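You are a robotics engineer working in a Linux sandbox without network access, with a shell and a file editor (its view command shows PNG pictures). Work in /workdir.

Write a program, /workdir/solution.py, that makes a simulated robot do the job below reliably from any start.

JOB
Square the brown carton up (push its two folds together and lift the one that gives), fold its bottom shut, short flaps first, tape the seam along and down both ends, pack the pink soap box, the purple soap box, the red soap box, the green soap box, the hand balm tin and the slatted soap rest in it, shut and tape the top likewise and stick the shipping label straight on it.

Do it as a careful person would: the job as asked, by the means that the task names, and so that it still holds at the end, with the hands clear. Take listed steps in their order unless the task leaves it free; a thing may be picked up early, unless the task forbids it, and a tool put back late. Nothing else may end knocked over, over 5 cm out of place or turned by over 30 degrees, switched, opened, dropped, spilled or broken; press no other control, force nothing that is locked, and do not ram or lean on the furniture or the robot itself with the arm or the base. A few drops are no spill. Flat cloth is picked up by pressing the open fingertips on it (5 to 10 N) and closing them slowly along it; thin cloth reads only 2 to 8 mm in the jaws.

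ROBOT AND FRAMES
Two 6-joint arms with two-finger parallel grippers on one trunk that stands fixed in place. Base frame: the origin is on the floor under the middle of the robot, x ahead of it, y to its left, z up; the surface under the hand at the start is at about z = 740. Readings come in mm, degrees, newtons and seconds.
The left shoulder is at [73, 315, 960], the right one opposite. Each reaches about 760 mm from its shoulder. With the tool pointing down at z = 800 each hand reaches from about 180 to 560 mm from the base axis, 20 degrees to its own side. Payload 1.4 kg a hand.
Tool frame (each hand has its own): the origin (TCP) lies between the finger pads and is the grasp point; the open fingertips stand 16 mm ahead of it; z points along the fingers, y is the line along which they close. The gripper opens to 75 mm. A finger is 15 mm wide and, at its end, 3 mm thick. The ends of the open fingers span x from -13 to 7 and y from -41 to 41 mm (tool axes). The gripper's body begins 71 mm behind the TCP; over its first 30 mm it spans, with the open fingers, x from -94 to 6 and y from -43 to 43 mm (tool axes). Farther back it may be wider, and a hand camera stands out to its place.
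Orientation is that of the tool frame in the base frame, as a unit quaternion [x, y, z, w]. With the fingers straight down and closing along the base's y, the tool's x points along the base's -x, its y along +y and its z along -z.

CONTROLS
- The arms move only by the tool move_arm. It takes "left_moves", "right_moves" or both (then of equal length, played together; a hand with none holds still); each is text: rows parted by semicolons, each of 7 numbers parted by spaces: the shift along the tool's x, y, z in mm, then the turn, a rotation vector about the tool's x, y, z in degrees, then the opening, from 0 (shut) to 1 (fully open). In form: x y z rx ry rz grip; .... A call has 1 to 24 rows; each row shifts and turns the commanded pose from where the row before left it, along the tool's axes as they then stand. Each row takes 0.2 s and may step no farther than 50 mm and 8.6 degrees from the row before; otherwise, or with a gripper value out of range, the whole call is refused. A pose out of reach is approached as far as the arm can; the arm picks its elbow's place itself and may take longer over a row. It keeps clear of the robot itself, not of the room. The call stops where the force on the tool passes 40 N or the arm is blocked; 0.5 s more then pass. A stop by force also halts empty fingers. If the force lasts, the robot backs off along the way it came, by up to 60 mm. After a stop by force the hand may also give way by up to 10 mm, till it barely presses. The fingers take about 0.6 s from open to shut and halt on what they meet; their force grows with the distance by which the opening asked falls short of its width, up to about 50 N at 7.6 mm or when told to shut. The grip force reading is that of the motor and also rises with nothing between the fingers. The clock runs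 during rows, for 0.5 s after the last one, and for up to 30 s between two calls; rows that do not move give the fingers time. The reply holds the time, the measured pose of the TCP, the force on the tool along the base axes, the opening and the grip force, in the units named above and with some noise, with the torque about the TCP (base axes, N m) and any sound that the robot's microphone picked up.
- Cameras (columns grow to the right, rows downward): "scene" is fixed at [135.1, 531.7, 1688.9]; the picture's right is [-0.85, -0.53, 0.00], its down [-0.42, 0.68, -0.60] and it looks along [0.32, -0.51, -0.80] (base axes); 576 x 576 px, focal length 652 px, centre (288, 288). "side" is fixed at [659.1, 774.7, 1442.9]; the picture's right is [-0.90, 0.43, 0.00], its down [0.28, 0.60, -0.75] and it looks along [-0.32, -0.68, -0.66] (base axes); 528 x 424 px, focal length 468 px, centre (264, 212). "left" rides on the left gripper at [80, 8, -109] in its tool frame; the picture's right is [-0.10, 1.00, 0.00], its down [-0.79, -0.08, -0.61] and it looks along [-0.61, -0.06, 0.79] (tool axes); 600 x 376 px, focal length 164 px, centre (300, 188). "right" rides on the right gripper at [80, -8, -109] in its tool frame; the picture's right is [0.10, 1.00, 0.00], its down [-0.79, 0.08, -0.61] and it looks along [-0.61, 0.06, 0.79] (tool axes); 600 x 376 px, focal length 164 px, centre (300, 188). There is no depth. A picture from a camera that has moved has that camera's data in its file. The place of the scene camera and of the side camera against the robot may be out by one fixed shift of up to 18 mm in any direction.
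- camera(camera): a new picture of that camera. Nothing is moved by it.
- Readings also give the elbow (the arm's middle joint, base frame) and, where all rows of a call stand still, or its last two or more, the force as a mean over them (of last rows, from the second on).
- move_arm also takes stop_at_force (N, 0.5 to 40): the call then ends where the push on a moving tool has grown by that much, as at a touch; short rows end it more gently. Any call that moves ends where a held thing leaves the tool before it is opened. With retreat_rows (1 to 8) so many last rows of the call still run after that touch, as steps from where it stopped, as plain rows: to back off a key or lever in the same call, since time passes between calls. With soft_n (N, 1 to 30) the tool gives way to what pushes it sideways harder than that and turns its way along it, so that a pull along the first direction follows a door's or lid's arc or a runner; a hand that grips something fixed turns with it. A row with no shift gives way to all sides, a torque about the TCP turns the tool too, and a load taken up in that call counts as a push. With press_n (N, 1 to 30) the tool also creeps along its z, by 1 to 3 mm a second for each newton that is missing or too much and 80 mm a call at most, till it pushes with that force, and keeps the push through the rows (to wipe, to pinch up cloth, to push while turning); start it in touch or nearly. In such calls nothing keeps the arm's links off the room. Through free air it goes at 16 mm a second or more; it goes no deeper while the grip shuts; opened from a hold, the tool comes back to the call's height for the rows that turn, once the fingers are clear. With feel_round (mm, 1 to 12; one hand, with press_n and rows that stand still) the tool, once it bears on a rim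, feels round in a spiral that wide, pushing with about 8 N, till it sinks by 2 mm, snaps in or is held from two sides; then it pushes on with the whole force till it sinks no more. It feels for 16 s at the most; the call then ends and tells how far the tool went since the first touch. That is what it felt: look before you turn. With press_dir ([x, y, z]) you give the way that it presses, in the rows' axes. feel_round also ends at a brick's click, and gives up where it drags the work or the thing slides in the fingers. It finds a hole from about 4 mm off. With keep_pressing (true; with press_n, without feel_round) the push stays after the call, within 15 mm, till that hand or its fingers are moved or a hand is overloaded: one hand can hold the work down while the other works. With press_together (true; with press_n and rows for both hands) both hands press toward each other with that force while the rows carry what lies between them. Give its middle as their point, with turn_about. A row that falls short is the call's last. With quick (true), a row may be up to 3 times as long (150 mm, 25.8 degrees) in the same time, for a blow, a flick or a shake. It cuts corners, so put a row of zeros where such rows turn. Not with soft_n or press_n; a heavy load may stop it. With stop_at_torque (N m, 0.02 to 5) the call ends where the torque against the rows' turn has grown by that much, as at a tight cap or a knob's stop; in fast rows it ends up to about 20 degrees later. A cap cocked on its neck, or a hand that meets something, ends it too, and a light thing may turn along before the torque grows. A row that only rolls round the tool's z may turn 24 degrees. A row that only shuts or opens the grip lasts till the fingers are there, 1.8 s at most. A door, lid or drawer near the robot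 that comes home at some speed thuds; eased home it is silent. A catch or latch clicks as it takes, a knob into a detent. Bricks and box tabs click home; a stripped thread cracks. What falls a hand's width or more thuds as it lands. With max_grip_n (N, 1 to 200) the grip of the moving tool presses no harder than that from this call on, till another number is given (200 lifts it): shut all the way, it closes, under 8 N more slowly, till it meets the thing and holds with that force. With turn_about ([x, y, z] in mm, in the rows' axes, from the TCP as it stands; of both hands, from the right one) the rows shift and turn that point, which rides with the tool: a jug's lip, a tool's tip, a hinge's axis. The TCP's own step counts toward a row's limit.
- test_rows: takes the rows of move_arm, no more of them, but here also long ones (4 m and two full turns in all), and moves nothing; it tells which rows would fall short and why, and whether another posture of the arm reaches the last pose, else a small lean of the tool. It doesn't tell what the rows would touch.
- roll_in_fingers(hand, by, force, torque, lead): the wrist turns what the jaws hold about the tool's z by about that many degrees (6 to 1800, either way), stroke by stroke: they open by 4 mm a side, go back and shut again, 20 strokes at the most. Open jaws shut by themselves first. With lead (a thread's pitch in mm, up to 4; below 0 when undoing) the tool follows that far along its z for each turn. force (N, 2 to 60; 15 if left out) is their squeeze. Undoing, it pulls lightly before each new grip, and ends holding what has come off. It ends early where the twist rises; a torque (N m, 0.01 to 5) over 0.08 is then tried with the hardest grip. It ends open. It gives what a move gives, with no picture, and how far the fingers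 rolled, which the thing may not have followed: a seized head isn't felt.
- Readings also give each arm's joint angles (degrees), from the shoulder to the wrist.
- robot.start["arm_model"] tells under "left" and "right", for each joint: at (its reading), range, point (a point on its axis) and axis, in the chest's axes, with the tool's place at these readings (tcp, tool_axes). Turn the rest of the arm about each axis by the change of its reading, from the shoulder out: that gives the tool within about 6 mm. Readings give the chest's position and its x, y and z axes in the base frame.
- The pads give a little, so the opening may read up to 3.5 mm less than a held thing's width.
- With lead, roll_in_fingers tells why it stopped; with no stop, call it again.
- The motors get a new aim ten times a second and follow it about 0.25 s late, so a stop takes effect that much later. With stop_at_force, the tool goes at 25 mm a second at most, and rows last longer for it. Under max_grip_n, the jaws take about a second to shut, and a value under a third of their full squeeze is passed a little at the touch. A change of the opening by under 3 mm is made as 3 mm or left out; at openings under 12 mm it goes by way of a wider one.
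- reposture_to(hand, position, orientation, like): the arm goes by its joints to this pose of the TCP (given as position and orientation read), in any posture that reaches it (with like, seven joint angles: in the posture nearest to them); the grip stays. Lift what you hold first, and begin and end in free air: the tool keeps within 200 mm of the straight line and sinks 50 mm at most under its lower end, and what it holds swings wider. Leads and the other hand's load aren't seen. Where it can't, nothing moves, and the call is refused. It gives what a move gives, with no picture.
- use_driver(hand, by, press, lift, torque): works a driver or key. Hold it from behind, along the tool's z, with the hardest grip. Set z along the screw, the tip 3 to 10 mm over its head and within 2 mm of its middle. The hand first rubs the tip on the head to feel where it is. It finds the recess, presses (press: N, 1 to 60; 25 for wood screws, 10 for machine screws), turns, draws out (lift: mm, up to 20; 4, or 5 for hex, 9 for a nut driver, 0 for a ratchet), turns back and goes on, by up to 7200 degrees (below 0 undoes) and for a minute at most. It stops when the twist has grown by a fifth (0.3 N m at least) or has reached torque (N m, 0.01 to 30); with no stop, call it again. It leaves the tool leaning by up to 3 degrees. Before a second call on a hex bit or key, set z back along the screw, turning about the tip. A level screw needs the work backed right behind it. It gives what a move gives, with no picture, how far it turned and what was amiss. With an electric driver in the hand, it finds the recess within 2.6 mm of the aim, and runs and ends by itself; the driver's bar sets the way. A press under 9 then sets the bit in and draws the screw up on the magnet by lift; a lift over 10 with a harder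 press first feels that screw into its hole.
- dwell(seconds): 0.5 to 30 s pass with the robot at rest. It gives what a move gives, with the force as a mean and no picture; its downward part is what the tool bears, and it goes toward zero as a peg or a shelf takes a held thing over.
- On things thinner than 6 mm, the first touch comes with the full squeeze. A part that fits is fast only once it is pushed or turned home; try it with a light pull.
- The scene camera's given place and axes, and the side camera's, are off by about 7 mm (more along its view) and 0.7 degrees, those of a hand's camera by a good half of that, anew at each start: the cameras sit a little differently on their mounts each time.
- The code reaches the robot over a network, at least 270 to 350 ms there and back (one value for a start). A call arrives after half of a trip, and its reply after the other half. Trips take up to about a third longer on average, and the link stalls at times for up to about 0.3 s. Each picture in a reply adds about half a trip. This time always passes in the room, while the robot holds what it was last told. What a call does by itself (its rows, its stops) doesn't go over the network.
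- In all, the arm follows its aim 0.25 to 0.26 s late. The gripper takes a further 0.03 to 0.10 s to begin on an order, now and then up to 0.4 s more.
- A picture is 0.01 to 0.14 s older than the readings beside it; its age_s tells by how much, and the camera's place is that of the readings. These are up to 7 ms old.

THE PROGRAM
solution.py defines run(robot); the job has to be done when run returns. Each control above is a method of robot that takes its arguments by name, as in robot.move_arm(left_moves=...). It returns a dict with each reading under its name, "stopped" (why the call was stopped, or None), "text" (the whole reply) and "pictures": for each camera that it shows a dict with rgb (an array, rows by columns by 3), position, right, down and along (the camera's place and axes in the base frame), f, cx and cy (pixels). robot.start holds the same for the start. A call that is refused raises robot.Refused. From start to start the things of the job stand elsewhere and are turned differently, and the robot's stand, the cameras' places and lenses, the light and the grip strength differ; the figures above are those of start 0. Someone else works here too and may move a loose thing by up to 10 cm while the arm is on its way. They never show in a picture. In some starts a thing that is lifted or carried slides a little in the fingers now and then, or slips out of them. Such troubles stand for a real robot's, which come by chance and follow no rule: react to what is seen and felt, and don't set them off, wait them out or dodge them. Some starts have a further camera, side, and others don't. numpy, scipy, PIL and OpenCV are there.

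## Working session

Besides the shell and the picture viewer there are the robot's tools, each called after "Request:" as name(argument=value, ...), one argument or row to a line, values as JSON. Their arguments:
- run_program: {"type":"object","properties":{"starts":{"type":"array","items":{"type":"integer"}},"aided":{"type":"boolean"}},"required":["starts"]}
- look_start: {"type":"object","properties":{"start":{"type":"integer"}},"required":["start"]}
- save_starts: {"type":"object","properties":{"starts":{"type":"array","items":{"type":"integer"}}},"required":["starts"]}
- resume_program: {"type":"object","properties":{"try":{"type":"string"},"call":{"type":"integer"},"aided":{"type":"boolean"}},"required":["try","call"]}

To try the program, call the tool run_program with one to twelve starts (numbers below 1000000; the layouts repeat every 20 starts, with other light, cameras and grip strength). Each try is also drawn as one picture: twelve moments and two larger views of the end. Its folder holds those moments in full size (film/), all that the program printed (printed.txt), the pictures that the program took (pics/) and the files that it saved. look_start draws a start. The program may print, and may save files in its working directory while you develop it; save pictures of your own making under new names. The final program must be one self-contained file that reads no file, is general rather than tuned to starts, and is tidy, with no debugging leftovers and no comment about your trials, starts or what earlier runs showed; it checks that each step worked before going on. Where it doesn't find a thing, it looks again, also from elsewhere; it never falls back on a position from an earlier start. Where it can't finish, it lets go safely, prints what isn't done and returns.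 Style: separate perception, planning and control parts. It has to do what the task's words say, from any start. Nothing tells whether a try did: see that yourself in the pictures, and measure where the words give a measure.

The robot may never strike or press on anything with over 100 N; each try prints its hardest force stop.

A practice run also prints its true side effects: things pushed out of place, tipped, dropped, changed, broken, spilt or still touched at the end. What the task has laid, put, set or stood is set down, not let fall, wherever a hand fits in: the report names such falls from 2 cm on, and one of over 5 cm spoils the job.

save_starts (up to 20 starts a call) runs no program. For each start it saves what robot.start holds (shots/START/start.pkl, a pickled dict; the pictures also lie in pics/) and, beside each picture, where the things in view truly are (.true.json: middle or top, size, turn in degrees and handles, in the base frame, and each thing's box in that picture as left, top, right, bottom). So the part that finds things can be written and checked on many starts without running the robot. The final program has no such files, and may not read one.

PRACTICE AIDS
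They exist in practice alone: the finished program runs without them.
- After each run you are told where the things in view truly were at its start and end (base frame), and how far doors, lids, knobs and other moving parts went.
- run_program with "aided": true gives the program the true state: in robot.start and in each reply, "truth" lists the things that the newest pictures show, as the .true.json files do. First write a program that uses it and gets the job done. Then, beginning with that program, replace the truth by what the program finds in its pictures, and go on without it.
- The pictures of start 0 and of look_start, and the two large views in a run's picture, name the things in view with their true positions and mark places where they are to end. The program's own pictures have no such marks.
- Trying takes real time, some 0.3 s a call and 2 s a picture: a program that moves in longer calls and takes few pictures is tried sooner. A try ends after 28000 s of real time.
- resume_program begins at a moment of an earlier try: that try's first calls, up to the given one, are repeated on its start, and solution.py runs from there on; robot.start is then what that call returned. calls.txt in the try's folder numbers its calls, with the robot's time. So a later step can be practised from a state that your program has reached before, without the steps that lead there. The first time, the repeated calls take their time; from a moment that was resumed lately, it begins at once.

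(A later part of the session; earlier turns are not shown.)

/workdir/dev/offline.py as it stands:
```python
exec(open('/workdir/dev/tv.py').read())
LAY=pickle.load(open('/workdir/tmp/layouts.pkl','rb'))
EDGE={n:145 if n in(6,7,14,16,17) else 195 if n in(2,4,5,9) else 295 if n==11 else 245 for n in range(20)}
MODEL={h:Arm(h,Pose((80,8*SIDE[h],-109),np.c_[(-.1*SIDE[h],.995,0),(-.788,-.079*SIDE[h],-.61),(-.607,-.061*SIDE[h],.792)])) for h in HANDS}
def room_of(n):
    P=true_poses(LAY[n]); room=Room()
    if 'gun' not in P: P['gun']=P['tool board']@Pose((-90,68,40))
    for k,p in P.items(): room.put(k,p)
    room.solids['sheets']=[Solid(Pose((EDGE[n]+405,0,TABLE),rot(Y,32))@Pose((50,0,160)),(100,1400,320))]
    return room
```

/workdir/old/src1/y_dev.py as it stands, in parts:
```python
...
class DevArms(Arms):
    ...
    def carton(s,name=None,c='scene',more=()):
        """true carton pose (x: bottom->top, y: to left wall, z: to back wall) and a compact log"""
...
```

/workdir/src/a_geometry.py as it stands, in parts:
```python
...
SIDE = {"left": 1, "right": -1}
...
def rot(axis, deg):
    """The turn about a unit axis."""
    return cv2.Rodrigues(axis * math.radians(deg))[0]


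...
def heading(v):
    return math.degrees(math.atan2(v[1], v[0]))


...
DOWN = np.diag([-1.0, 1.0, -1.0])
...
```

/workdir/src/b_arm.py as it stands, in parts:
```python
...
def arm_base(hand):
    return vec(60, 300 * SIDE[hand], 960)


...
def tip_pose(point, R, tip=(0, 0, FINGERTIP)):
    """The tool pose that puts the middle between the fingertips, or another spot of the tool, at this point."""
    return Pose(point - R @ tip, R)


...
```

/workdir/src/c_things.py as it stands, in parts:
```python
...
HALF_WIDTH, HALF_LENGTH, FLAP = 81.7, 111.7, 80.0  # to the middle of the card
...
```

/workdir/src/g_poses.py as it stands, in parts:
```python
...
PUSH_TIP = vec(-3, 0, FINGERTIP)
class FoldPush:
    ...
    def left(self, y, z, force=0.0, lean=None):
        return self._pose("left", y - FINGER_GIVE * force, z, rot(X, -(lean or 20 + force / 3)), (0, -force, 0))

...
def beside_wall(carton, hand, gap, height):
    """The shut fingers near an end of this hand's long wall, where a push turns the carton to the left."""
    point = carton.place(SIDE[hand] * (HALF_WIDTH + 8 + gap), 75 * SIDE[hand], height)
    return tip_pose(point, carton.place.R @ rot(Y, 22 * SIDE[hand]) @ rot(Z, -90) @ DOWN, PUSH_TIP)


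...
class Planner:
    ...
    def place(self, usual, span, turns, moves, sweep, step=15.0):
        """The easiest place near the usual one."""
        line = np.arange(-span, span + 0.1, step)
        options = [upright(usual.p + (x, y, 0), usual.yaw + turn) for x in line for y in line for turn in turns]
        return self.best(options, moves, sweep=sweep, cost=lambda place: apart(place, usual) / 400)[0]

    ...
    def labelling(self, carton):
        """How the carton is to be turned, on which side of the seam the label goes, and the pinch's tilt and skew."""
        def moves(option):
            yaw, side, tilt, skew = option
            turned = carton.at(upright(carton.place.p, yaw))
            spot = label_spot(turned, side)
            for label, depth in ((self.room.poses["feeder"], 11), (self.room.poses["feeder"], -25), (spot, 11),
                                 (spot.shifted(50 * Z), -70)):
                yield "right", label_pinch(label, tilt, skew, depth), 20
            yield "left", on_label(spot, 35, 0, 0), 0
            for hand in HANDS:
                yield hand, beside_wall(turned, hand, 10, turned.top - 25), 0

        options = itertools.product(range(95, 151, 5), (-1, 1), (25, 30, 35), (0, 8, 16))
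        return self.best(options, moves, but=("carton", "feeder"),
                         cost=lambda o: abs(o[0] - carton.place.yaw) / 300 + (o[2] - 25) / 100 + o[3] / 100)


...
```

```bash
cd /workdir && python3 - <<'E'
import re
p='src/g_poses.py'; s=open(p).read()
s=s.replace("""    point = carton.place(SIDE[hand] * (HALF_WIDTH + 8 + gap), 75 * SIDE[hand], height)
    return tip_pose(point, carton.place.R @ rot(Y, 22 * SIDE[hand]) @ rot(Z, -90) @ DOWN, PUSH_TIP)""",
"""    point = carton.place(SIDE[hand] * (HALF_WIDTH + 12 + gap), 75 * SIDE[hand], height)
    return tip_pose(point, rot(Z, heading(point - arm_base(hand))) @ rot(Y, -18) @ DOWN, PUSH_TIP)""")
s=s.replace("itertools.product(range(95, 151, 5), (-1, 1), (25, 30, 35), (0, 8, 16))","itertools.product(range(120, 161, 5), (-1, 1), (25, 30, 35), (0, 8, 16))")
open(p,'w').write(s)
E
(python3 dev/dryrun.py 0 1 2 3 4 5 6 7 8 9 > tmp/d1.txt 2>&1 & python3 dev/dryrun.py 10 11 12 13 14 15 16 17 18 19 > tmp/d2.txt 2>&1; wait); cat tmp/d1.txt tmp/d2.txt
```

```text
0 | fold_short_ m8 g99 a-2 | tape_seam m6 g8to a31 | pack hand b m10 g7go a99 | pack slatte m10 g6go a99 | fold_short_ m10 g89ro a-2 | tape_seam m10 g8to a30 | turn_to_lab m-99 g42ro a82 | stick_label m10 g-3fe a55 | 524s
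1 | fold_short_ m8 g99 a-2 | tape_seam m6 g8to a30 | pack hand b m10 g7go a99 | pack slatte m10 g6go a99 | fold_short_ m10 g89ro a-2 | tape_seam m10 g8to a30 | turn_to_lab m-99 g68ro a43 | stick_label m10 g-3fe a56 | 527s
2 | fold_short_ m8 g99 a-2 | tape_seam m6 g8to a31 | pack purple m0 g7go a99 | pack hand b m10 g7go a99 | pack slatte m10 g6go a99 | fold_short_ m10 g89ro a-2 | tape_seam m10 g8to a30 | turn_to_lab m-99 g47ro a79 | stick_label m10 g2fe a55 | 539s
3 | fold_short_ m8 g99 a-2 | tape_seam m6 g8to a31 | pack hand b m10 g7go a99 | pack slatte m10 g6go a99 | fold_short_ m10 g89ro a-2 | tape_seam m10 g8to a30 | turn_to_lab m-99 g68ro a41 | stick_label m10 g-3fe a59 | 520s
4 | fold_short_ m8 g99 a-2 | tape_seam m5 g8to a30 | pack hand b m10 g7go a99 | pack slatte m10 g6go a99 | fold_short_ m10 g89ro a-2 | tape_seam m10 g8to a30 | stick_label m10 g-3fe a57 | 544s
5 | square_up m10 g5go a82 | fold_short_ m8 g99 a-2 | tape_seam m6 g8to a30 | pack hand b m10 g7go a99 | pack slatte m10 g6go a99 | fold_short_ m10 g89ro a-2 | tape_seam m10 g8to a30 | stick_label m10 g-3fe a57 | 534s
6 | fold_short_ m8 g99 a-2 | tape_seam m6 g8to a31 | pack purple m3 g-45ro a99 | pack hand b m10 g7go a99 | pack slatte m10 g6go a99 | fold_short_ m10 g89ro a-2 | tape_seam m10 g8to a30 | turn_to_lab m-99 g42ro a79 | stick_label m10 g-3fe a59 | 541s
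7 | fold_short_ m8 g99 a-2 | tape_seam m6 g8to a31 | pack pink s m5 g-45ro a99 | pack purple m10 g-34ro a99 | pack hand b m10 g7go a99 | pack slatte m10 g6go a99 | fold_short_ m10 g89ro a-2 | tape_seam m10 g8to a30 | turn_to_lab m-99 g42ro a48 | stick_label m10 g-3fe a59 | 549s
8 | stand_up m3 g25ro a70 | fold_short_ m8 g99 a-2 | tape_seam m6 g8to a31 | pack hand b m10 g7go a99 | pack slatte m10 g6go a99 | fold_short_ m10 g96go a-2 | tape_seam m10 g8to a31 | stick_label m8 g-3fe a56 | 527s
9 | fold_short_ m8 g99 a-2 | tape_seam m6 g8to a30 | pack pink s m10 g-8ro a99 | pack purple m10 g-1ro a99 | pack hand b m10 g7go a99 | pack slatte m10 g6go a99 | fold_short_ m10 g89ro a-2 | tape_seam m10 g8to a30 | turn_to_lab m-99 g42ro a79 | stick_label m10 g2fe a59 | 528s
10 | square_up m10 g6to a89 | fold_short_ m8 g99 a-2 | tape_seam m6 g8to a30 | pack hand b m10 g7go a99 | pack slatte m10 g6go a99 | fold_short_ m10 g89ro a-2 | tape_seam m10 g8to a30 | turn_to_lab m-99 g68ro a43 | stick_label m10 g2fe a59 | 521s
11 | fold_short_ m8 g99 a-2 | tape_seam m6 g8to a30 | pack hand b m10 g7go a99 | pack slatte m10 g6go a99 | fold_short_ m10 g89ro a-2 | tape_seam m10 g8to a30 | turn_to_lab m-99 g47ro a43 | stick_label m10 g2fe a55 | 526s
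12 | fold_short_ m8 g99 a-2 | tape_seam m6 g8to a31 | pack hand b m10 g7go a99 | pack slatte m10 g6go a99 | fold_short_ m10 g89ro a-2 | tape_seam m10 g8to a30 | turn_to_lab m-99 g47ro a82 | stick_label m10 g2fe a59 | 535s
13 | fold_short_ m8 g99 a-2 | tape_seam m6 g8to a31 | pack hand b m10 g7go a99 | pack slatte m10 g6go a99 | fold_short_ m10 g89ro a-2 | tape_seam m10 g8to a30 | turn_to_lab m-99 g59ro a59 | stick_label m10 g2fe a56 | 523s
14 | fold_short_ m9 g93ro a0 | tape_seam m6 g8to a30 | pack hand b m10 g7go a99 | pack slatte m10 g6go a99 | fold_short_ m10 g99 a-2 | tape_seam m10 g8to a30 | stick_label m10 g2fe a60 | 550s
15 | fold_short_ m8 g99 a-2 | tape_seam m6 g8to a31 | pack green  m2 g8go a99 | pack hand b m10 g7go a99 | pack slatte m10 g6go a99 | fold_short_ m10 g89ro a-2 | tape_seam m10 g8to a30 | turn_to_lab m-99 g42ro a79 | stick_label m10 g-3fe a59 | 530s
16 | square_up m10 g8go a88 | fold_short_ m8 g99 a-2 | tape_seam m0 g8to a32 | turn_on_end m-0 g5ro a63 | pack pink s m10 g-15ro a99 | pack purple m7 g-38ro a99 | pack hand b m10 g7go a99 | pack slatte m10 g6go a99 | fold_short_ m10 g89ro a-2 | tape_seam m10 g7ro a29 | stick_label m10 g2fe a56 | 537s
17 | stand_up m5 g8ro a44 | fold_short_ m8 g99 a-2 | tape_seam m6 g8to a31 | pack pink s m8 g-36ro a99 | pack purple m10 g-34ro a99 | pack hand b m10 g7go a99 | pack slatte m10 g6go a99 | fold_short_ m10 g89ro a-2 | tape_seam m10 g8to a30 | stick_label m10 g-3fe a57 | 538s
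18 | fold_short_ m8 g99 a-2 | tape_seam m6 g8to a30 | pack hand b m10 g7go a99 | pack slatte m10 g6go a99 | fold_short_ m10 g89ro a-2 | tape_seam m10 g8to a30 | turn_to_lab m-99 g42ro a78 | stick_label m10 g2fe a59 | 524s
19 | fold_short_ m8 g99 a-2 | tape_seam m6 g8to a31 | pack hand b m10 g7go a99 | pack slatte m10 g6go a99 | fold_short_ m10 g89ro a-2 | tape_seam m10 g8to a30 | turn_to_lab m-99 g68ro a43 | stick_label m10 g2fe a56 | 530s
```

```bash
cd /workdir && python3 - <<'E'
p='src/g_poses.py'; s=open(p).read()
s=s.replace("""(HALF_WIDTH + 12 + gap), 75 * SIDE[hand], height)""","""(HALF_WIDTH + 12 + gap), 30 + 50 * SIDE[hand], height)""")
s=s.replace('''"""The shut fingers near an end of this hand's long wall, where a push turns the carton to the left."""''','''"""The shut fingers at this hand's long wall, where a push turns the carton to the left."""''')
open(p,'w').write(s)
E
(python3 dev/dryrun.py 0 1 > tmp/d1.txt 2>&1 & python3 dev/dryrun.py 3 18 > tmp/d2.txt 2>&1; wait); cat tmp/d1.txt tmp/d2.txt | grep -o 'turn_to_lab.*\|stick.*'; ./mk
```

```text
stick_label m10 g-3fe a55 | 525s
stick_label m10 g-3fe a59 | 530s
stick_label m10 g-3fe a56 | 525s
stick_label m10 g2fe a59 | 526s
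```

Request:
run_program(
  starts=[3,37,4],
  aided=true,
)

```text
start 3: the program ran to its end; ended at 241 s after 125 calls; force stops 1, the hardest at 47 N; side effects: pk carton back bottom is still touched; pk carton left bottom is still touched; picture: runs/075_start3/film.png
truly, at the start (base frame, mm): pink soap box middle [342.0, 325.0, 766.0], turned -79.0 degrees; brown carton inside top [344.0, 58.0, 823.0], turned -88.0 degrees; purple soap box middle [355.0, 236.0, 766.0], turned -81.0 degrees; red soap box middle [454.0, 340.0, 766.0], turned -83.0 degrees; green soap box middle [467.0, 251.0, 766.0], turned -85.0 degrees; hand balm tin middle [553.0, 356.0, 763.0], turned -82.0 degrees; slatted soap rest middle [581.0, 267.0, 760.0], turned 8.0 degrees; shipping label middle [521.0, -464.0, 826.0], turned -95.0 degrees; brown carton back bottom flap middle [302.0, -103.0, 751.0], turned to 0.0 degrees (shut 90.0, open 0.0); brown carton back wall middle [394.0, -100.0, 751.0], turned to 178.0 degrees (shut 90.0, open 0.0); brown carton front bottom flap middle [297.0, 57.0, 742.0], turned to 0.0 degrees (shut 90.0, open 0.0); brown carton left bottom flap middle [300.0, 87.0, 748.0], turned to 0.0 degrees (shut 90.0, open 0.0); brown carton right wall middle [395.0, -130.0, 745.0], turned to 2.0 degrees (shut 90.0, open 0.0); order board middle [460.0, 296.0, 745.0], turned -82.0 degrees; brown carton left wall middle [388.0, 90.0, 748.0], turned to 2.0 degrees (shut 90.0, open 0.0); brown carton back top flap middle [485.0, -97.0, 751.0], turned to 0.0 degrees (shut 90.0, open 0.0)
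truly, at the end (base frame, mm): brown carton middle [218.0, -18.0, 866.0], turned -114.0 degrees; pink soap box middle [342.0, 325.0, 766.0], turned -79.0 degrees; purple soap box middle [355.0, 236.0, 766.0], turned -81.0 degrees; red soap box middle [454.0, 340.0, 766.0], turned -83.0 degrees; green soap box middle [467.0, 251.0, 766.0], turned -85.0 degrees; hand balm tin middle [553.0, 356.0, 763.0], turned -82.0 degrees; slatted soap rest middle [581.0, 267.0, 760.0], turned 8.0 degrees; shipping label middle [521.0, -464.0, 826.0], turned -95.0 degrees; brown carton back bottom flap middle [364.0, -75.0, 963.0], turned to 5.4 degrees (shut 90.0, open 0.0); brown carton left bottom flap middle [323.0, 17.0, 917.0], turned to 89.1 degrees (shut 90.0, open 0.0); brown carton front bottom flap middle [215.0, -17.0, 958.0], turned to 0.0 degrees (shut 90.0, open 0.0); brown carton right bottom flap middle [256.0, -125.0, 946.0], turned to 40.9 degrees (shut 90.0, open 0.0); brown carton back wall middle [370.0, -77.0, 872.0], turned to 87.6 degrees (shut 90.0, open 0.0); brown carton left wall middle [339.0, 55.0, 870.0], turned to 92.3 degrees (shut 90.0, open 0.0); brown carton right wall middle [249.0, -150.0, 868.0], turned to 92.4 degrees (shut 90.0, open 0.0); brown carton front top flap middle [234.0, -24.0, 778.0], turned to 19.9 degrees (shut 90.0, open 0.0)
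truly, parts that move: brown carton back bottom flap turns from 90 (shut) to 0 (open) degrees: 0 at the start, -8.9 to 5.4 on the way, 5.4 at the end; brown carton back wall turns from 90 (shut) to 0 (open) degrees: 178 at the start, 45 to 178 on the way, 87.6 at the end; brown carton front bottom flap turns from 90 (shut) to 0 (open) degrees: 0 at the start, 0 to 0 on the way, 0 at the end; brown carton left bottom flap turns from 90 (shut) to 0 (open) degrees: 0 at the start, 0 to 89.7 on the way, 89.1 at the end; brown carton right wall turns from 90 (shut) to 0 (open) degrees: 2 at the start, 2 to 135 on the way, 92.4 at the end; brown carton left wall turns from 90 (shut) to 0 (open) degrees: 2 at the start, 2 to 135 on the way, 92.3 at the end; brown carton back top flap turns from 90 (shut) to 0 (open) degrees: 0 at the start, -0.3 to 0 on the way, -0.3 at the end; brown carton right top flap turns from 90 (shut) to 0 (open) degrees: -0 at the start, -0 to -0 on the way, 0 at the end

start 37: the program ran to its end; ended at 102 s after 41 calls; force stops 0; side effects: none; picture: runs/075_start37/film.png
truly, at the start (base frame, mm): brown carton middle [288.0, 27.0, 742.0], turned -96.0 degrees; pink soap box middle [263.0, 332.0, 766.0], turned -85.0 degrees; brown carton inside top [244.0, 32.0, 823.0], turned -96.0 degrees; purple soap box middle [266.0, 242.0, 766.0], turned -87.0 degrees; red soap box middle [375.0, 336.0, 766.0], turned -89.0 degrees; green soap box middle [379.0, 246.0, 766.0], turned -91.0 degrees; hand balm tin middle [475.0, 343.0, 763.0], turned -88.0 degrees; slatted soap rest middle [495.0, 251.0, 760.0], turned 2.0 degrees; shipping label middle [399.0, -460.0, 826.0], turned -100.0 degrees; brown carton back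 wall middle [271.0, -132.0, 751.0], turned to 178.0 degrees (shut 90.0, open 0.0); order board middle [377.0, 291.0, 745.0], turned -88.0 degrees; brown carton left wall middle [291.0, 57.0, 748.0], turned to 2.0 degrees (shut 90.0, open 0.0); brown carton front bottom flap middle [197.0, 37.0, 742.0], turned to 0.0 degrees (shut 90.0, open 0.0); brown carton back bottom flap middle [180.0, -122.0, 751.0], turned to 0.0 degrees (shut 90.0, open 0.0); brown carton left bottom flap middle [204.0, 67.0, 748.0], turned to 0.0 degrees (shut 90.0, open 0.0); brown carton front top flap middle [379.0, 18.0, 742.0], turned to 0.0 degrees (shut 90.0, open 0.0)
truly, at the end (base frame, mm): pink soap box middle [263.0, 332.0, 766.0], turned -85.0 degrees; brown carton inside top [244.0, 32.0, 823.0], turned -96.0 degrees; purple soap box middle [266.0, 242.0, 766.0], turned -87.0 degrees; red soap box middle [375.0, 336.0, 766.0], turned -89.0 degrees; green soap box middle [379.0, 246.0, 766.0], turned -91.0 degrees; hand balm tin middle [475.0, 343.0, 763.0], turned -88.0 degrees; slatted soap rest middle [495.0, 251.0, 760.0], turned 2.0 degrees; shipping label middle [399.0, -460.0, 826.0], turned -100.0 degrees; brown carton left wall middle [291.0, 57.0, 748.0], turned to 2.0 degrees (shut 90.0, open 0.0); brown carton back wall middle [271.0, -132.0, 751.0], turned to 178.0 degrees (shut 90.0, open 0.0); brown carton left bottom flap middle [204.0, 67.0, 748.0], turned to 0.0 degrees (shut 90.0, open 0.0); brown carton left top flap middle [378.0, 48.0, 748.0], turned to 0.0 degrees (shut 90.0, open 0.0); brown carton back bottom flap middle [180.0, -122.0, 751.0], turned to 0.0 degrees (shut 90.0, open 0.0); brown carton back top flap middle [362.0, -141.0, 751.0],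 turned to 0.0 degrees (shut 90.0, open 0.0); brown carton front bottom flap middle [197.0, 37.0, 742.0], turned to 0.0 degrees (shut 90.0, open 0.0); brown carton front top flap middle [379.0, 18.0, 742.0], turned to 0.0 degrees (shut 90.0, open 0.0)
truly, parts that move: brown carton back wall turns from 90 (shut) to 0 (open) degrees: 178 at the start, 178 to 178 on the way, 178 at the end; brown carton left wall turns from 90 (shut) to 0 (open) degrees: 2 at the start, 2 to 2 on the way, 2 at the end; brown carton front bottom flap turns from 90 (shut) to 0 (open) degrees: 0 at the start, 0 to 0 on the way, 0 at the end; brown carton back bottom flap turns from 90 (shut) to 0 (open) degrees: 0 at the start, 0 to 0 on the way, 0 at the end; brown carton left bottom flap turns from 90 (shut) to 0 (open) degrees: 0 at the start, 0 to 0 on the way, 0 at the end; brown carton front top flap turns from 90 (shut) to 0 (open) degrees: 0 at the start, 0 to 0 on the way, 0 at the end; brown carton back top flap turns from 90 (shut) to 0 (open) degrees: 0 at the start, 0 to 0 on the way, 0 at the end; brown carton right top flap turns from 90 (shut) to 0 (open) degrees: -0 at the start, -0 to -0 on the way, -0 at the end

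start 4: the program ran to its end; ended at 190 s after 87 calls; force stops 0; side effects: none; picture: runs/075_start4/film.png
truly, at the start (base frame, mm): brown carton middle [372.0, 150.0, 742.0], turned -90.0 degrees; pink soap box middle [503.0, 585.0, 766.0], turned -159.0 degrees; brown carton inside top [327.0, 150.0, 823.0], turned -90.0 degrees; purple soap box middle [418.0, 558.0, 766.0], turned -161.0 degrees; red soap box middle [538.0, 478.0, 766.0], turned -163.0 degrees; green soap box middle [452.0, 450.0, 766.0], turned -165.0 degrees; hand balm tin middle [570.0, 383.0, 763.0], turned -162.0 degrees; slatted soap rest middle [488.0, 340.0, 760.0], turned -72.0 degrees; shipping label middle [450.0, -354.0, 826.0], turned -90.0 degrees; brown carton back bottom flap middle [281.0, -10.0, 751.0], turned to 0.0 degrees (shut 90.0, open 0.0); brown carton back wall middle [372.0, -10.0, 751.0], turned to 178.0 degrees (shut 90.0, open 0.0); brown carton front bottom flap middle [281.0, 150.0, 742.0], turned to 0.0 degrees (shut 90.0, open 0.0); brown carton left bottom flap middle [285.0, 180.0, 748.0], turned to 0.0 degrees (shut 90.0, open 0.0); brown carton left wall middle [372.0, 180.0, 748.0], turned to 2.0 degrees (shut 90.0, open 0.0); brown carton back top flap middle [463.0, -10.0, 751.0], turned to 0.0 degrees (shut 90.0, open 0.0); brown carton front top flap middle [463.0, 150.0, 742.0], turned to 0.0 degrees (shut 90.0, open 0.0)
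truly, at the end (base frame, mm): brown carton middle [228.0, 18.0, 871.0], turned -123.0 degrees; pink soap box middle [503.0, 585.0, 766.0], turned -159.0 degrees; brown carton inside top [294.0, -24.0, 921.0], turned -123.0 degrees; purple soap box middle [418.0, 558.0, 766.0], turned -161.0 degrees; red soap box middle [538.0, 478.0, 766.0], turned -163.0 degrees; green soap box middle [452.0, 450.0, 766.0], turned -165.0 degrees; hand balm tin middle [570.0, 383.0, 763.0], turned -162.0 degrees; slatted soap rest middle [488.0, 340.0, 760.0], turned -72.0 degrees; shipping label middle [450.0, -354.0, 826.0], turned -90.0 degrees; brown carton right bottom flap middle [219.0, -131.0, 964.0], turned to -0.0 degrees (shut 90.0, open 0.0); brown carton front bottom flap middle [223.0, 22.0, 962.0], turned to 0.1 degrees (shut 90.0, open 0.0); brown carton left bottom flap middle [340.0, 57.0, 964.0], turned to 0.0 degrees (shut 90.0, open 0.0); brown carton back bottom flap middle [336.0, -96.0, 973.0], turned to 0.1 degrees (shut 90.0, open 0.0); brown carton right wall middle [224.0, -134.0, 877.0], turned to 76.3 degrees (shut 90.0, open 0.0); brown carton left wall middle [345.0, 53.0, 877.0], turned to 76.3 degrees (shut 90.0, open 0.0); brown carton back wall middle [341.0, -99.0, 882.0], turned to 103.7 degrees (shut 90.0, open 0.0)
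truly, parts that move: brown carton back bottom flap turns from 90 (shut) to 0 (open) degrees: 0 at the start, -13.7 to 0.1 on the way, 0.1 at the end; brown carton back wall turns from 90 (shut) to 0 (open) degrees: 178 at the start, 45 to 178 on the way, 103.7 at the end; brown carton front bottom flap turns from 90 (shut) to 0 (open) degrees: 0 at the start, 0 to 0.2 on the way, 0.1 at the end; brown carton left bottom flap turns from 90 (shut) to 0 (open) degrees: 0 at the start, 0 to 0 on the way, 0 at the end; brown carton left wall turns from 90 (shut) to 0 (open) degrees: 2 at the start, 2 to 135 on the way, 76.3 at the end; brown carton back top flap turns from 90 (shut) to 0 (open) degrees: 0 at the start, -0.4 to 0.2 on the way, 0.2 at the end; brown carton front top flap turns from 90 (shut) to 0 (open) degrees: 0 at the start, 0 to 0 on the way, 0 at the end; brown carton right bottom flap turns from 90 (shut) to 0 (open) degrees: -0 at the start, -0 to -0 on the way, -0 at the end
```

```bash
cd /workdir; ./lg 75 '*' '== 1'
```

```text
#### 075_start3
== 1 square_up [36] t=93.3 real 78
 slide to (386,60,1.7)
 push at (386,60,1.7) 10
 lying (387,60,1.7) shear 2 sure 0.98
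 [40] TRUE front [388.0, 60.0, 742.0] 2.0 shear 2.0
 level left [-0.6 118.4 -2.6]
 level right [-1.4 -277.4 -1.1]
 push 0 y -278 z 5 [-0.4 109.6 -1.2] [0.2 -278.1 3.7]
 push 0 y -275 z 5 [-0.2 109.7 -1.1] [0.1 -275.7 3.6]
 push 8 y -275 z 5 [0.5 103.4 0.3] [0 -269.1 4.6]
 push 28.0 y -275 z 5 [-0.6 99.4 2.1] [2.5 -260.7 5.6]
 push 28.0 y -275 z 20 [-0.7 99.5 1.8] [3.5 -260.9 19.6]
 push 28.0 y -275 z 35 [-0.7 99.5 1.7] [5.1 -260.2 34.4]
 push 25 y -262 z 55 [-0.5 100.5 1.3] [4.4 -257.5 52.9]
 push 18 y -251 z 78 [-0.4 102.5 0.4] [3.9 -255.5 74.8]
 push 11 y -225 z 108 [-0.6 108.2 -1.4] [1.8 -244.8 102.6]
 [55] TRUE 45 front [389.0, 66.0, 770.0] 2.0 shear 2.1
 push 8 y -275 z 65 [0.9 103.5 -1.2] [-0.1 -264.6 64.5]
 push 8 y -275 z 25 [0.9 103.5 -1.3] [-0.1 -268.9 24.2]
 push 4 y -275 z 5 [-0.1 104.1 -0.4] [-0.1 -271.8 4.5]
 push 0 y -278 z 6 [-0.4 108.4 -1.3] [-0.1 -277.4 4.1]
 push 0 y -275 z 6 [-0.5 108.3 -1.3] [-0.3 -275.1 4.1]
 push 8 y -275 z 6 [-0 103.4 0.3] [1.3 -269.2 5.6]
 push 28.0 y -275 z 6 [-1.2 99.5 1.7] [1 -260.8 5.9]
 push 28.0 y -275 z 21 [-1.5 99.5 1.7] [1.5 -260.5 20.8]
 push 28.0 y -275 z 36 [-1.6 99.3 1.6] [3 -258.7 35.9]
 push 25 y -262 z 55 [-1.3 99.7 1.5] [3.1 -254.2 55.1]
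 push 18 y -251 z 78 [-0.5 101.8 -0.1] [2.7 -245.6 78.1]
 push 11 y -225 z 108 [-0.1 104.3 -0.9] [2.7 -225.6 108.6]
 [68] TRUE 45 front [391.0, 57.0, 742.0] 2.0 shear 42.7
 raise 60 59 [0.3 108.1 -1.4] [2.7 -194.9 133.8]
 raise 65 64 [0.8 108.7 9.1] [2.6 -181.7 141.8]
 raise 82 79 [-0.9 64.1 4.3] [3.7 -186.1 156.7]
 raise 99 102 [0.4 112.2 9.3] [3 -74.9 158.5]
 [73] TRUE up (393,22,2.5) z91 up[0.1 -1.5 57 ] LTF=4 shear 105.1
 [76] TRUE held (392,12,-0.2) z63 up[0 -11.5 55.8] shear 122.6
 [80] TRUE over (392,49,0.3) z48 up[-0.1 -15.5 54.9] shear 135.0
 lying (390,-8,0.1) shear 91 sure 0.90
 [85] TRUE (392,-7,0.2) z84 up[-0 -0.2 57 ] shear 90.7
== 2 stand_up [86] t=173.4 real 189
 tumble right to (345,-15,-24.0) 0.99
 route right short 2
 [91] TRUE pinched (392,-6,0.0) z84 up[-0.1 -0.2 57 ] BBF=-9 shear 90.7
 [93] TRUE hanging (351,-16,-24.2) z141 up[-57 -0.2 1 ] BBF=-2 shear 89.5
 standing (350,-15,-24.7) flaps [0 -1 -1 -0] sure 0.88
 [100] TRUE (350,-16,-24.7) z131 up[-57 -0 0] flaps 0 -0 -0 0 shear 89.4
== 3 fold_short_flaps [101] t=207.6 real 229
 flaps 15 [-2.3 2.1 3.3] [-5.7 1.4 3.4]
 [106] TRUE (349,-18,-24.3) z131 up[-57 -0 0] flaps 0 -0 10 11 shear 89.1
 flaps 27 [-4.1 4.3 3.8] [-11.7 3.4 9.3]
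 [108] TRUE (349,-18,-24.3) z131 up[-57 -0 0.1] flaps 0 -0 21 24 shear 89.1
 flaps 40 [-3 5.7 4.9] [-10.7 3.8 15.9]
 [110] TRUE (349,-18,-24.0) z131 up[-57 -0 0] flaps 0 -0 42 41 shear 88.8
 flaps 55 [-1.8 5.3 3.5] [-5 2.9 15.4]
 [112] TRUE (349,-17,-23.7) z131 up[-57 -0 0] flaps 0 -0 65 58 shear 88.5
 flaps 72 [-2.5 4.7 1.3] [-0 1.4 8.2]
 [114] TRUE (348,-18,-23.6) z131 up[-57 -0 -0] flaps 0 -0 80 72 shear 88.4
 flaps 91 [-3.8 4.2 -0.9] [-3 -0.7 -1 ]
 [116] TRUE (348,-18,-23.7) z131 up[-57 0 0] flaps 0 -0 89 87 shear 88.2
 [120] TRUE bar (316,-93,-1.4) z132 up[-57 0.4 0.5] flaps 0 -0 49 87 shear 92.2
 TEXT[124] ['stopped in row 9 (right hand): the force on the tool passed its limit at 47 N (the readings are from after the stop); the commanded pose is now the measured one']
!! [124] Trouble('a move ended early (stopped in row 9 (right hand): the force on the tool passed its limit at 47 N (the readings are from after the stop); the commanded pose is now the measured one)') ['fold_short_flaps
 [125] TRUE fail (294,-48,-22.7) z129 up[-57 0.4 2 ] flaps 0 5 41 89 shear 92.3
#### 075_start37
== 1 square_up [36] t=92.6 real 79
 slide to (368,60,-9.0)
 lying (323,23,-6.2) shear 2 sure 0.32
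 [40] TRUE shear 2.0
!! [40] Trouble('the carton has been moved') ['square_up:1618', 'slide_flat:1537', 'confirm:1445']
 [41] TRUE fail shear 2.0
#### 075_start4
== 1 square_up [36] t=93.3 real 80
 slide to (369,150,-0.1)
 push at (369,150,-0.1) 28
 lying (369,149,-0.2) shear 2 sure 0.97
 [40] TRUE front [372.0, 150.0, 742.0] 0.0 shear 2.0
 level left [0.5 119.7 -4.1]
 level right [1.1 -279.5 -1.6]
 push 0 y -278 z 4 [0.6 108.6 -2.9] [-0.4 -278.1 3.5]
 push 0 y -275 z 4 [0.5 109.1 -2.8] [0.7 -274.7 4.8]
 push 8 y -275 z 4 [-0.7 103.8 -1.4] [0.6 -267.6 6.4]
 push 28.0 y -275 z 4 [-1.3 100.2 -0.2] [2.4 -259.3 8.3]
 push 28.0 y -275 z 19 [-1.3 100.3 -0.3] [4 -258.6 23 ]
 push 28.0 y -275 z 34 [-1.4 100 -0.3] [8.2 -256.4 40.4]
 push 25 y -262 z 55 [-1.4 100 -1.3] [13.1 -249.7 62 ]
 push 18 y -251 z 78 [-2.6 101 -1.8] [19.6 -239.4 87.9]
 push 11 y -225 z 108 [-2 103.7 -2.2] [17.7 -218.5 115.5]
 [55] TRUE 45 front [376.0, 145.0, 742.0] 4.0 shear 45.5
 raise 60 63 [0.2 106.1 -2.7] [14.5 -187.3 139.3]
 raise 65 69 [0 106.5 8.5] [13.3 -170.2 147.9]
 raise 82 86 [1.5 -14.4 7.5] [4.8 -246.1 160.7]
 raise 99 103 [2.5 109.1 10.8] [4.3 -74.4 158.9]
 [60] TRUE up (375,39,0.9) z92 up[-0 -1.1 57 ] LTF=4 shear 106.3
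 [63] TRUE held (374,32,-2.1) z66 up[0.1 -10.5 56 ] shear 120.3
 [67] TRUE over (375,62,-1.1) z47 up[-0.1 -15.6 54.8] shear 135.0
 lying (371,-2,-1.3) shear 91 sure 0.92
 [72] TRUE (374,-1,-1.0) z84 up[-0.1 -0.1 57 ] shear 90.5
== 2 stand_up [73] t=154.3 real 171
 tumble right to (330,0,-18.0) 0.91
 route right short 3
 [79] TRUE pinched (375,-1,-1.5) z84 up[-0.1 -0.2 57 ] BBF=-14 shear 90.5
 [81] TRUE hanging (334,-1,-18.0) z135 up[-57 -1.4 0.5] BBF=-2 shear 88.8
 TEXT[86] ['stopped in row 13 (right hand): the held thing left the tool; the commanded pose is now the measured one']
!! [86] Trouble('a move ended early (stopped in row 13 (right hand): the held thing left the tool; the commanded pose is now the measured one)') ['stand_up:1667', 'look_at_carton:1494', 'look_for:1436', 'look:1430', 'tra
 [87] TRUE fail (285,-41,-37.5) z137 up[-56.9 0.3 3.9] flaps 0 0 -0 0 shear 76.3
```

View /workdir/runs/075_start3/film.png

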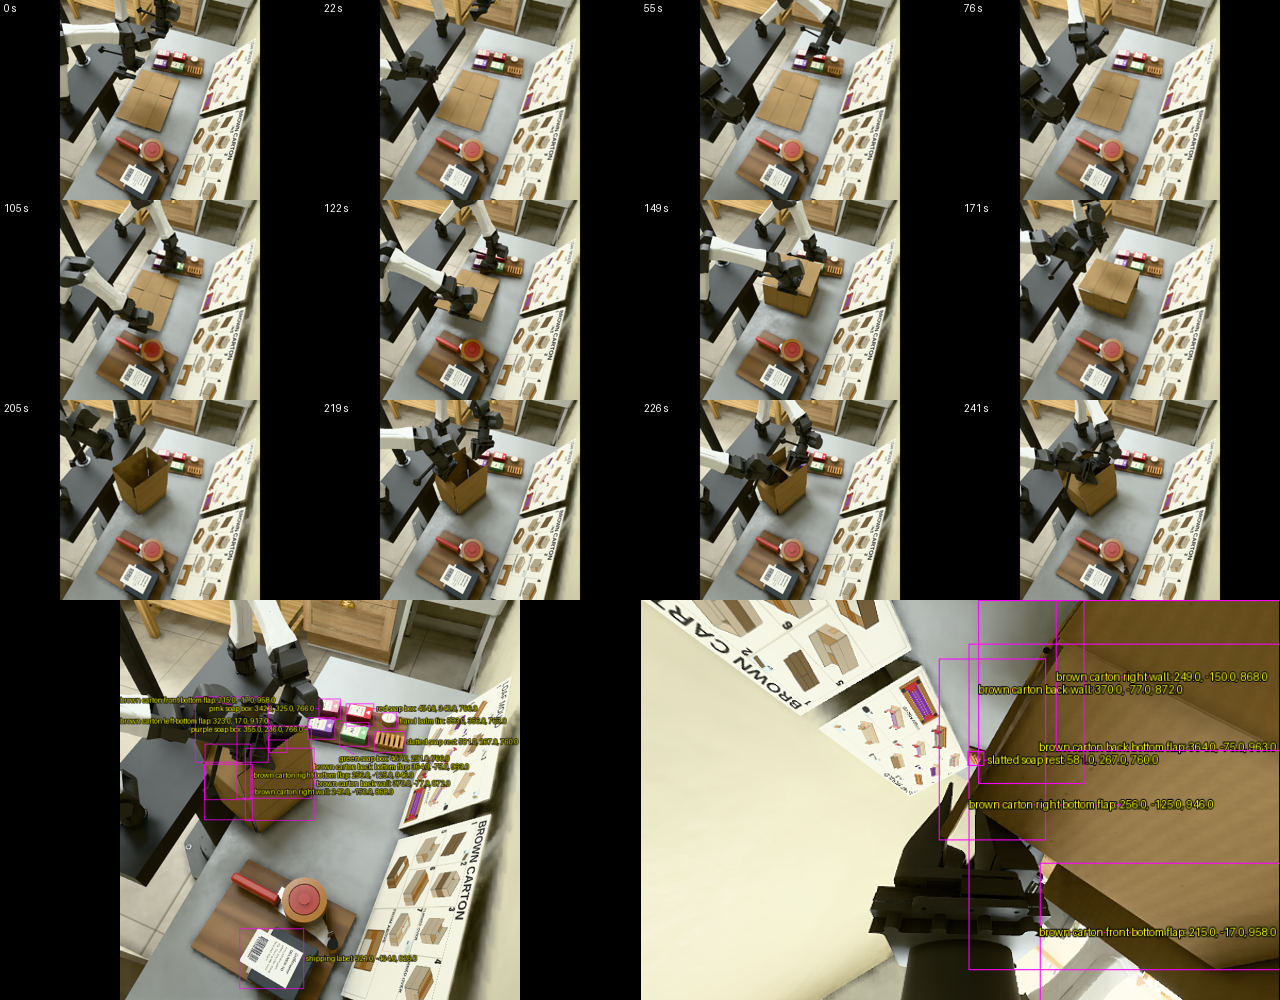

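```bash
cd /workdir && cat dev/rec.py dev/vw.py; python3 dev/rec.py 75_3 114 121; python3 dev/rec.py 75_4 77 86 r; sed -n 1,12p runs/075_start37/log.txt; ls runs/075_start37 | tr '\n' ' '
```

```text
"""python3 dev/rec.py RUNDIR from to [hand]: true tip, aim and force per call"""
exec(open('/workdir/dev/offline.py').read())
import glob
def rundir(a):
    n,_,s=a.partition('_'); return sorted(glob.glob(f'/workdir/runs/{int(n):03d}_start{s or "*"}'))[0]
def load_rec(d):
    f=open(d+'/rec.pkl','rb'); R=[]
    while 1:
        try: R.append(pickle.load(f))
        except EOFError: return R
def model_of(d):
    for f in sorted(glob.glob(d+'/ck_*.pkl'))[-1:]+sorted(glob.glob(d+'/v0*.pkl'))[-1:]+sorted(glob.glob('/workdir/runs/*_'+d.split('_')[-1]+'/ck_00*'))[-1:]:
        c=pickle.load(open(f,'rb')); return thaw(c.get('state',c)['model'])
def rpose(r,h): return Pose(r[h+'_position'],Rotation.from_quat(r[h+'_orientation']).as_matrix())
if __name__=='__main__':
    d=rundir(sys.argv[1]); M=model_of(d)
    for r in load_rec(d):
        if int(sys.argv[2])<=r['n']<=int(sys.argv[3]):
            for h in HANDS:
                if len(sys.argv)<5 or h[0] in sys.argv[4]:
                    P=M[h].true(rpose(r,h)); A=M[h].true(Pose(*r['aim'][h]))
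                    print(r['n'],h[0],'t%.1f'%r['time_s'],P(0,0,16)-TABLE*Z,'aim+',A(0,0,16)-P(0,0,16),'F',np.array(r[h+'_ft_force']),'w',r[h+'_gripper_width'],(r['stopped'] or '')[:40])
"""views saved by a run"""
exec(open('/workdir/dev/rec.py').read().split("if __name__")[0])
def lv(a,*ns):
    """views (and the cell state at the last one) by call numbers"""
    d=rundir(a); V=[]
    for n in ns:
        c=pickle.load(open(glob.glob(f'{d}/v{n:04d}_*.pkl')[0],'rb')); v=object.__new__(View); v.__dict__.update(thaw(c['view'])); v.truth=c['truth']; V.append(v)
    return V,thaw(c['state'])['cell']
def marked(views,fit,s=1.5):
    ims=[cv2.resize(v.rgb,None,fx=s,fy=s,interpolation=cv2.INTER_CUBIC) for v in views]; k=0
    for i,px,_ in fit.marks:
        for u in px: cv2.circle(ims[i],tuple(np.int32(((u+.5)*s-.5)*16)),18,(0,255,0) if fit.agrees[k] else (255,0,255),-1,cv2.LINE_AA,4); k+=1
    return ims
def save(ims,c=2,name='a'):
    from PIL import Image
    h=max(i.shape[0] for i in ims); w=max(i.shape[1] for i in ims); S=np.zeros((h*-(-len(ims)//c),w*c,3),np.uint8)
    for k,i in enumerate(ims): S[k//c*h:k//c*h+i.shape[0],k%c*w:k%c*w+i.shape[1]]=i
    Image.fromarray(S).save(f'/workdir/tmp/{name}.png')
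115 l t225.8 [365.7  22.1 188. ] aim+ [-2.8  3.4 -4.4] F [0.  2.3 2.9] w 19.8 
115 r t225.8 [338.6 -47.3 185.9] aim+ [-3.7 -3.9 -4.3] F [1.6 1.2 2.7] w 20.0 
117 l t227.8 [361.7  20.9 184. ] aim+ [-3.6  4.6 -4.8] F [-1.   2.   1.8] w 0.0 
117 r t227.8 [362.  -58.1 185.5] aim+ [-4.5 -3.6 -4. ] F [-1.2 -0.5  1.6] w 20.0 
118 l t230.4 [309.5 -62.8 190.7] aim+ [-0.4  2.9 -5.5] F [-0.4  1.9  5.3] w 0.0 
118 r t230.4 [354.9 -67.4 175.4] aim+ [2.7 5.7 6.2] F [-1.1 -0.9  0.2] w 19.8 
119 l t231.7 [308.6 -61.8 185.7] aim+ [ -2.5  11.6 -15.9] F [-1.5  1.9  6.8] w 0.0 
119 r t231.7 [354.2 -67.8 174.4] aim+ [3.3 6.1 7.1] F [-1.2 -1.2 -0.7] w 19.8 
121 l t234.3 [307.2 -58.7 180.7] aim+ [ -1.1   8.5 -10.8] F [-0.2 -0.9  3.4] w 0.0 
121 r t234.3 [ 324.6 -131.4  272.8] aim+ [ 0.3 -0.   1.6] F [-1.   0.4 -1.5] w 20.0 
77 r t170.1 [278.4 -23.4 159.1] aim+ [1.2 3.  3. ] F [-0.6 -1.5  1.2] w 59.7 
78 r t171.5 [281.  -21.  172.4] aim+ [ -1.4   0.5 -10.4] F [-2.5  0.5  5.9] w 2.7 
80 r t176.7 [405.  -47.8 231.8] aim+ [-0.7  2.5  4.7] F [-3.3 -1.7 -3.6] w 2.7 
82 r t178.5 [405.9 -45.  223.7] aim+ [-1.6 -0.4 -5.2] F [ 0.1 -1.7 16.1] w 2.7 
83 r t179.8 [403.2 -45.9 216.6] aim+ [1.1 0.6 1.9] F [ 0.  -0.2  1.6] w 29.7 
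84 r t181.2 [396.6 -72.6 260.5] aim+ [0.8 0.6 5.6] F [-0.4  0.6 -1.8] w 29.7 
85 r t185.3 [396.7 -72.6 260.7] aim+ [0.7 0.6 5.4] F [1.1 0.4 0.9] w 29.7 
86 r t188.8 [237.5 -78.8 335.5] aim+ [0.1 2.2 2.6] F [0.6 0.8 1.8] w 0.0 stopped in row 13 (right hand): the held
== 0 survey [0] t=0.0 real 0
   sure [9.3 7.4 7.6 5.9 6.3]
   gun (288,-322,-8.6) err [-3.2 -1.8  1.4] feeder (396,-462,-10.4) err [-2.9 -2.  -0.4] carton (287,27,-6.2) err [-1.4 -0.  -0.2]
== 1 square_up [36] t=92.6 real 79
   slide to (368,60,-9.0)
   lying (323,23,-6.2) shear 2 sure 0.32
      [40] TRUE   shear 2.0
!! [40] Trouble('the carton has been moved') ['square_up:1618', 'slide_flat:1537', 'confirm:1445']
      [41] TRUE fail  shear 2.0
calls.txt ck_00_92.6.pkl film film.png log.txt pics printed.txt rec.pkl s0041_fail.jpg solution.py v0003_r.pkl v0005_r.pkl v0007_r.pkl v0009_r.pkl v0011_r.pkl v0013_r.pkl v0016_r.pkl v0020_l.pkl v0022_l.pkl v0024_l.pkl v0026_l.pkl v0028_l.pkl v0030_l.pkl v0033_l.pkl v0039_l.pkl v0040_r.pkl 
```

```bash
cd /workdir && sed -n '/^def run/,$p' runs/055_start3/solution.py | head -70; grep -n "def bar" -A14 runs/055_start3/solution.py | head -50
```

```text
def run(robot):
    b=DevArms(robot); b.verbose=False; restore(b,53,15); b.opening={'left':0,'right':30}
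    W=upright((375.7,-2.5,740),-30.6); hz=100.5
    def bar(y,z,lean,x=-15,F=3,F2=0):
        Rb=W.R@rot(Y,-12)@rot(Z,90)@rot(Y,lean)@DOWN; return under_load('left',Pose(W(x,y,z)-Rb@vec(-13,0,16),Rb),(-F*Z,W(x,y,z)),(-F2*Z,W(x,y+106,z)))
    def st(n):
        b.carton(n); log('   bar',W.inv().apply(b.pose('left')(-13,0,16)),W.R.T@b.force('left'),'R',W.R.T@b.force('right'),b.width('right'),rotvec(b.pose('right').R@b.aim['right'].R.T))
    b.move({'right':b.aim['right'].shifted(W.R@vec(25,0,0)),'left':bar(45,106,28,x=-5,F=4)},step=15); st('b0')
    b.go('left',[bar(20,110,28,F=0),bar(-50,112,30,F=0),bar(-50,104,32)],step=15); st('b1')
    b.go('left',bar(-50,102,38,F=4,F2=4),turn=4); st('b1b')
    P=b.aim['right']
    b.go('right',[P.shifted(W.R@vec(0,-25,30)),P.shifted(W.R@vec(0,-70,100))],step=25); st('b2')
    Q=lambda a,**k:twist_pose(W,104.5,1,-1,a,40,**k)
    b.go('right',[Q(0).shifted(W.R@vec(0,-45,45)),Q(0)],45,step=25); b.picture('right','r0'); b.grip('right',0,max_grip_n=200)
    for a in (15,30,45):
        b.go('right',Q(a),turn=5); st(f't{a}')
    b.go('left',[bar(-50,125,35,F=0),bar(-20,200,30,x=-30,F=0)],step=25); st('u')
    for a in (55,60):
        b.go('right',Q(a),turn=5); st(f't{a}')
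    b.dwell(5); b.go('right',Q(35)); b.grip('right',25); b.go('right',b.aim['right']@Pose((0,0,-70))); b.carton('v')
634:    def bar(y,z,lean,x=-15,F=3,F2=0):
635-        Rb=W.R@rot(Y,-12)@rot(Z,90)@rot(Y,lean)@DOWN; return under_load('left',Pose(W(x,y,z)-Rb@vec(-13,0,16),Rb),(-F*Z,W(x,y,z)),(-F2*Z,W(x,y+106,z)))
636-    def st(n):
637-        b.carton(n); log('   bar',W.inv().apply(b.pose('left')(-13,0,16)),W.R.T@b.force('left'),'R',W.R.T@b.force('right'),b.width('right'),rotvec(b.pose('right').R@b.aim['right'].R.T))
638-    b.move({'right':b.aim['right'].shifted(W.R@vec(25,0,0)),'left':bar(45,106,28,x=-5,F=4)},step=15); st('b0')
639-    b.go('left',[bar(20,110,28,F=0),bar(-50,112,30,F=0),bar(-50,104,32)],step=15); st('b1')
640-    b.go('left',bar(-50,102,38,F=4,F2=4),turn=4); st('b1b')
641-    P=b.aim['right']
642-    b.go('right',[P.shifted(W.R@vec(0,-25,30)),P.shifted(W.R@vec(0,-70,100))],step=25); st('b2')
643-    Q=lambda a,**k:twist_pose(W,104.5,1,-1,a,40,**k)
644-    b.go('right',[Q(0).shifted(W.R@vec(0,-45,45)),Q(0)],45,step=25); b.picture('right','r0'); b.grip('right',0,max_grip_n=200)
645-    for a in (15,30,45):
646-        b.go('right',Q(a),turn=5); st(f't{a}')
647-    b.go('left',[bar(-50,125,35,F=0),bar(-20,200,30,x=-30,F=0)],step=25); st('u')
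648-    for a in (55,60):
```

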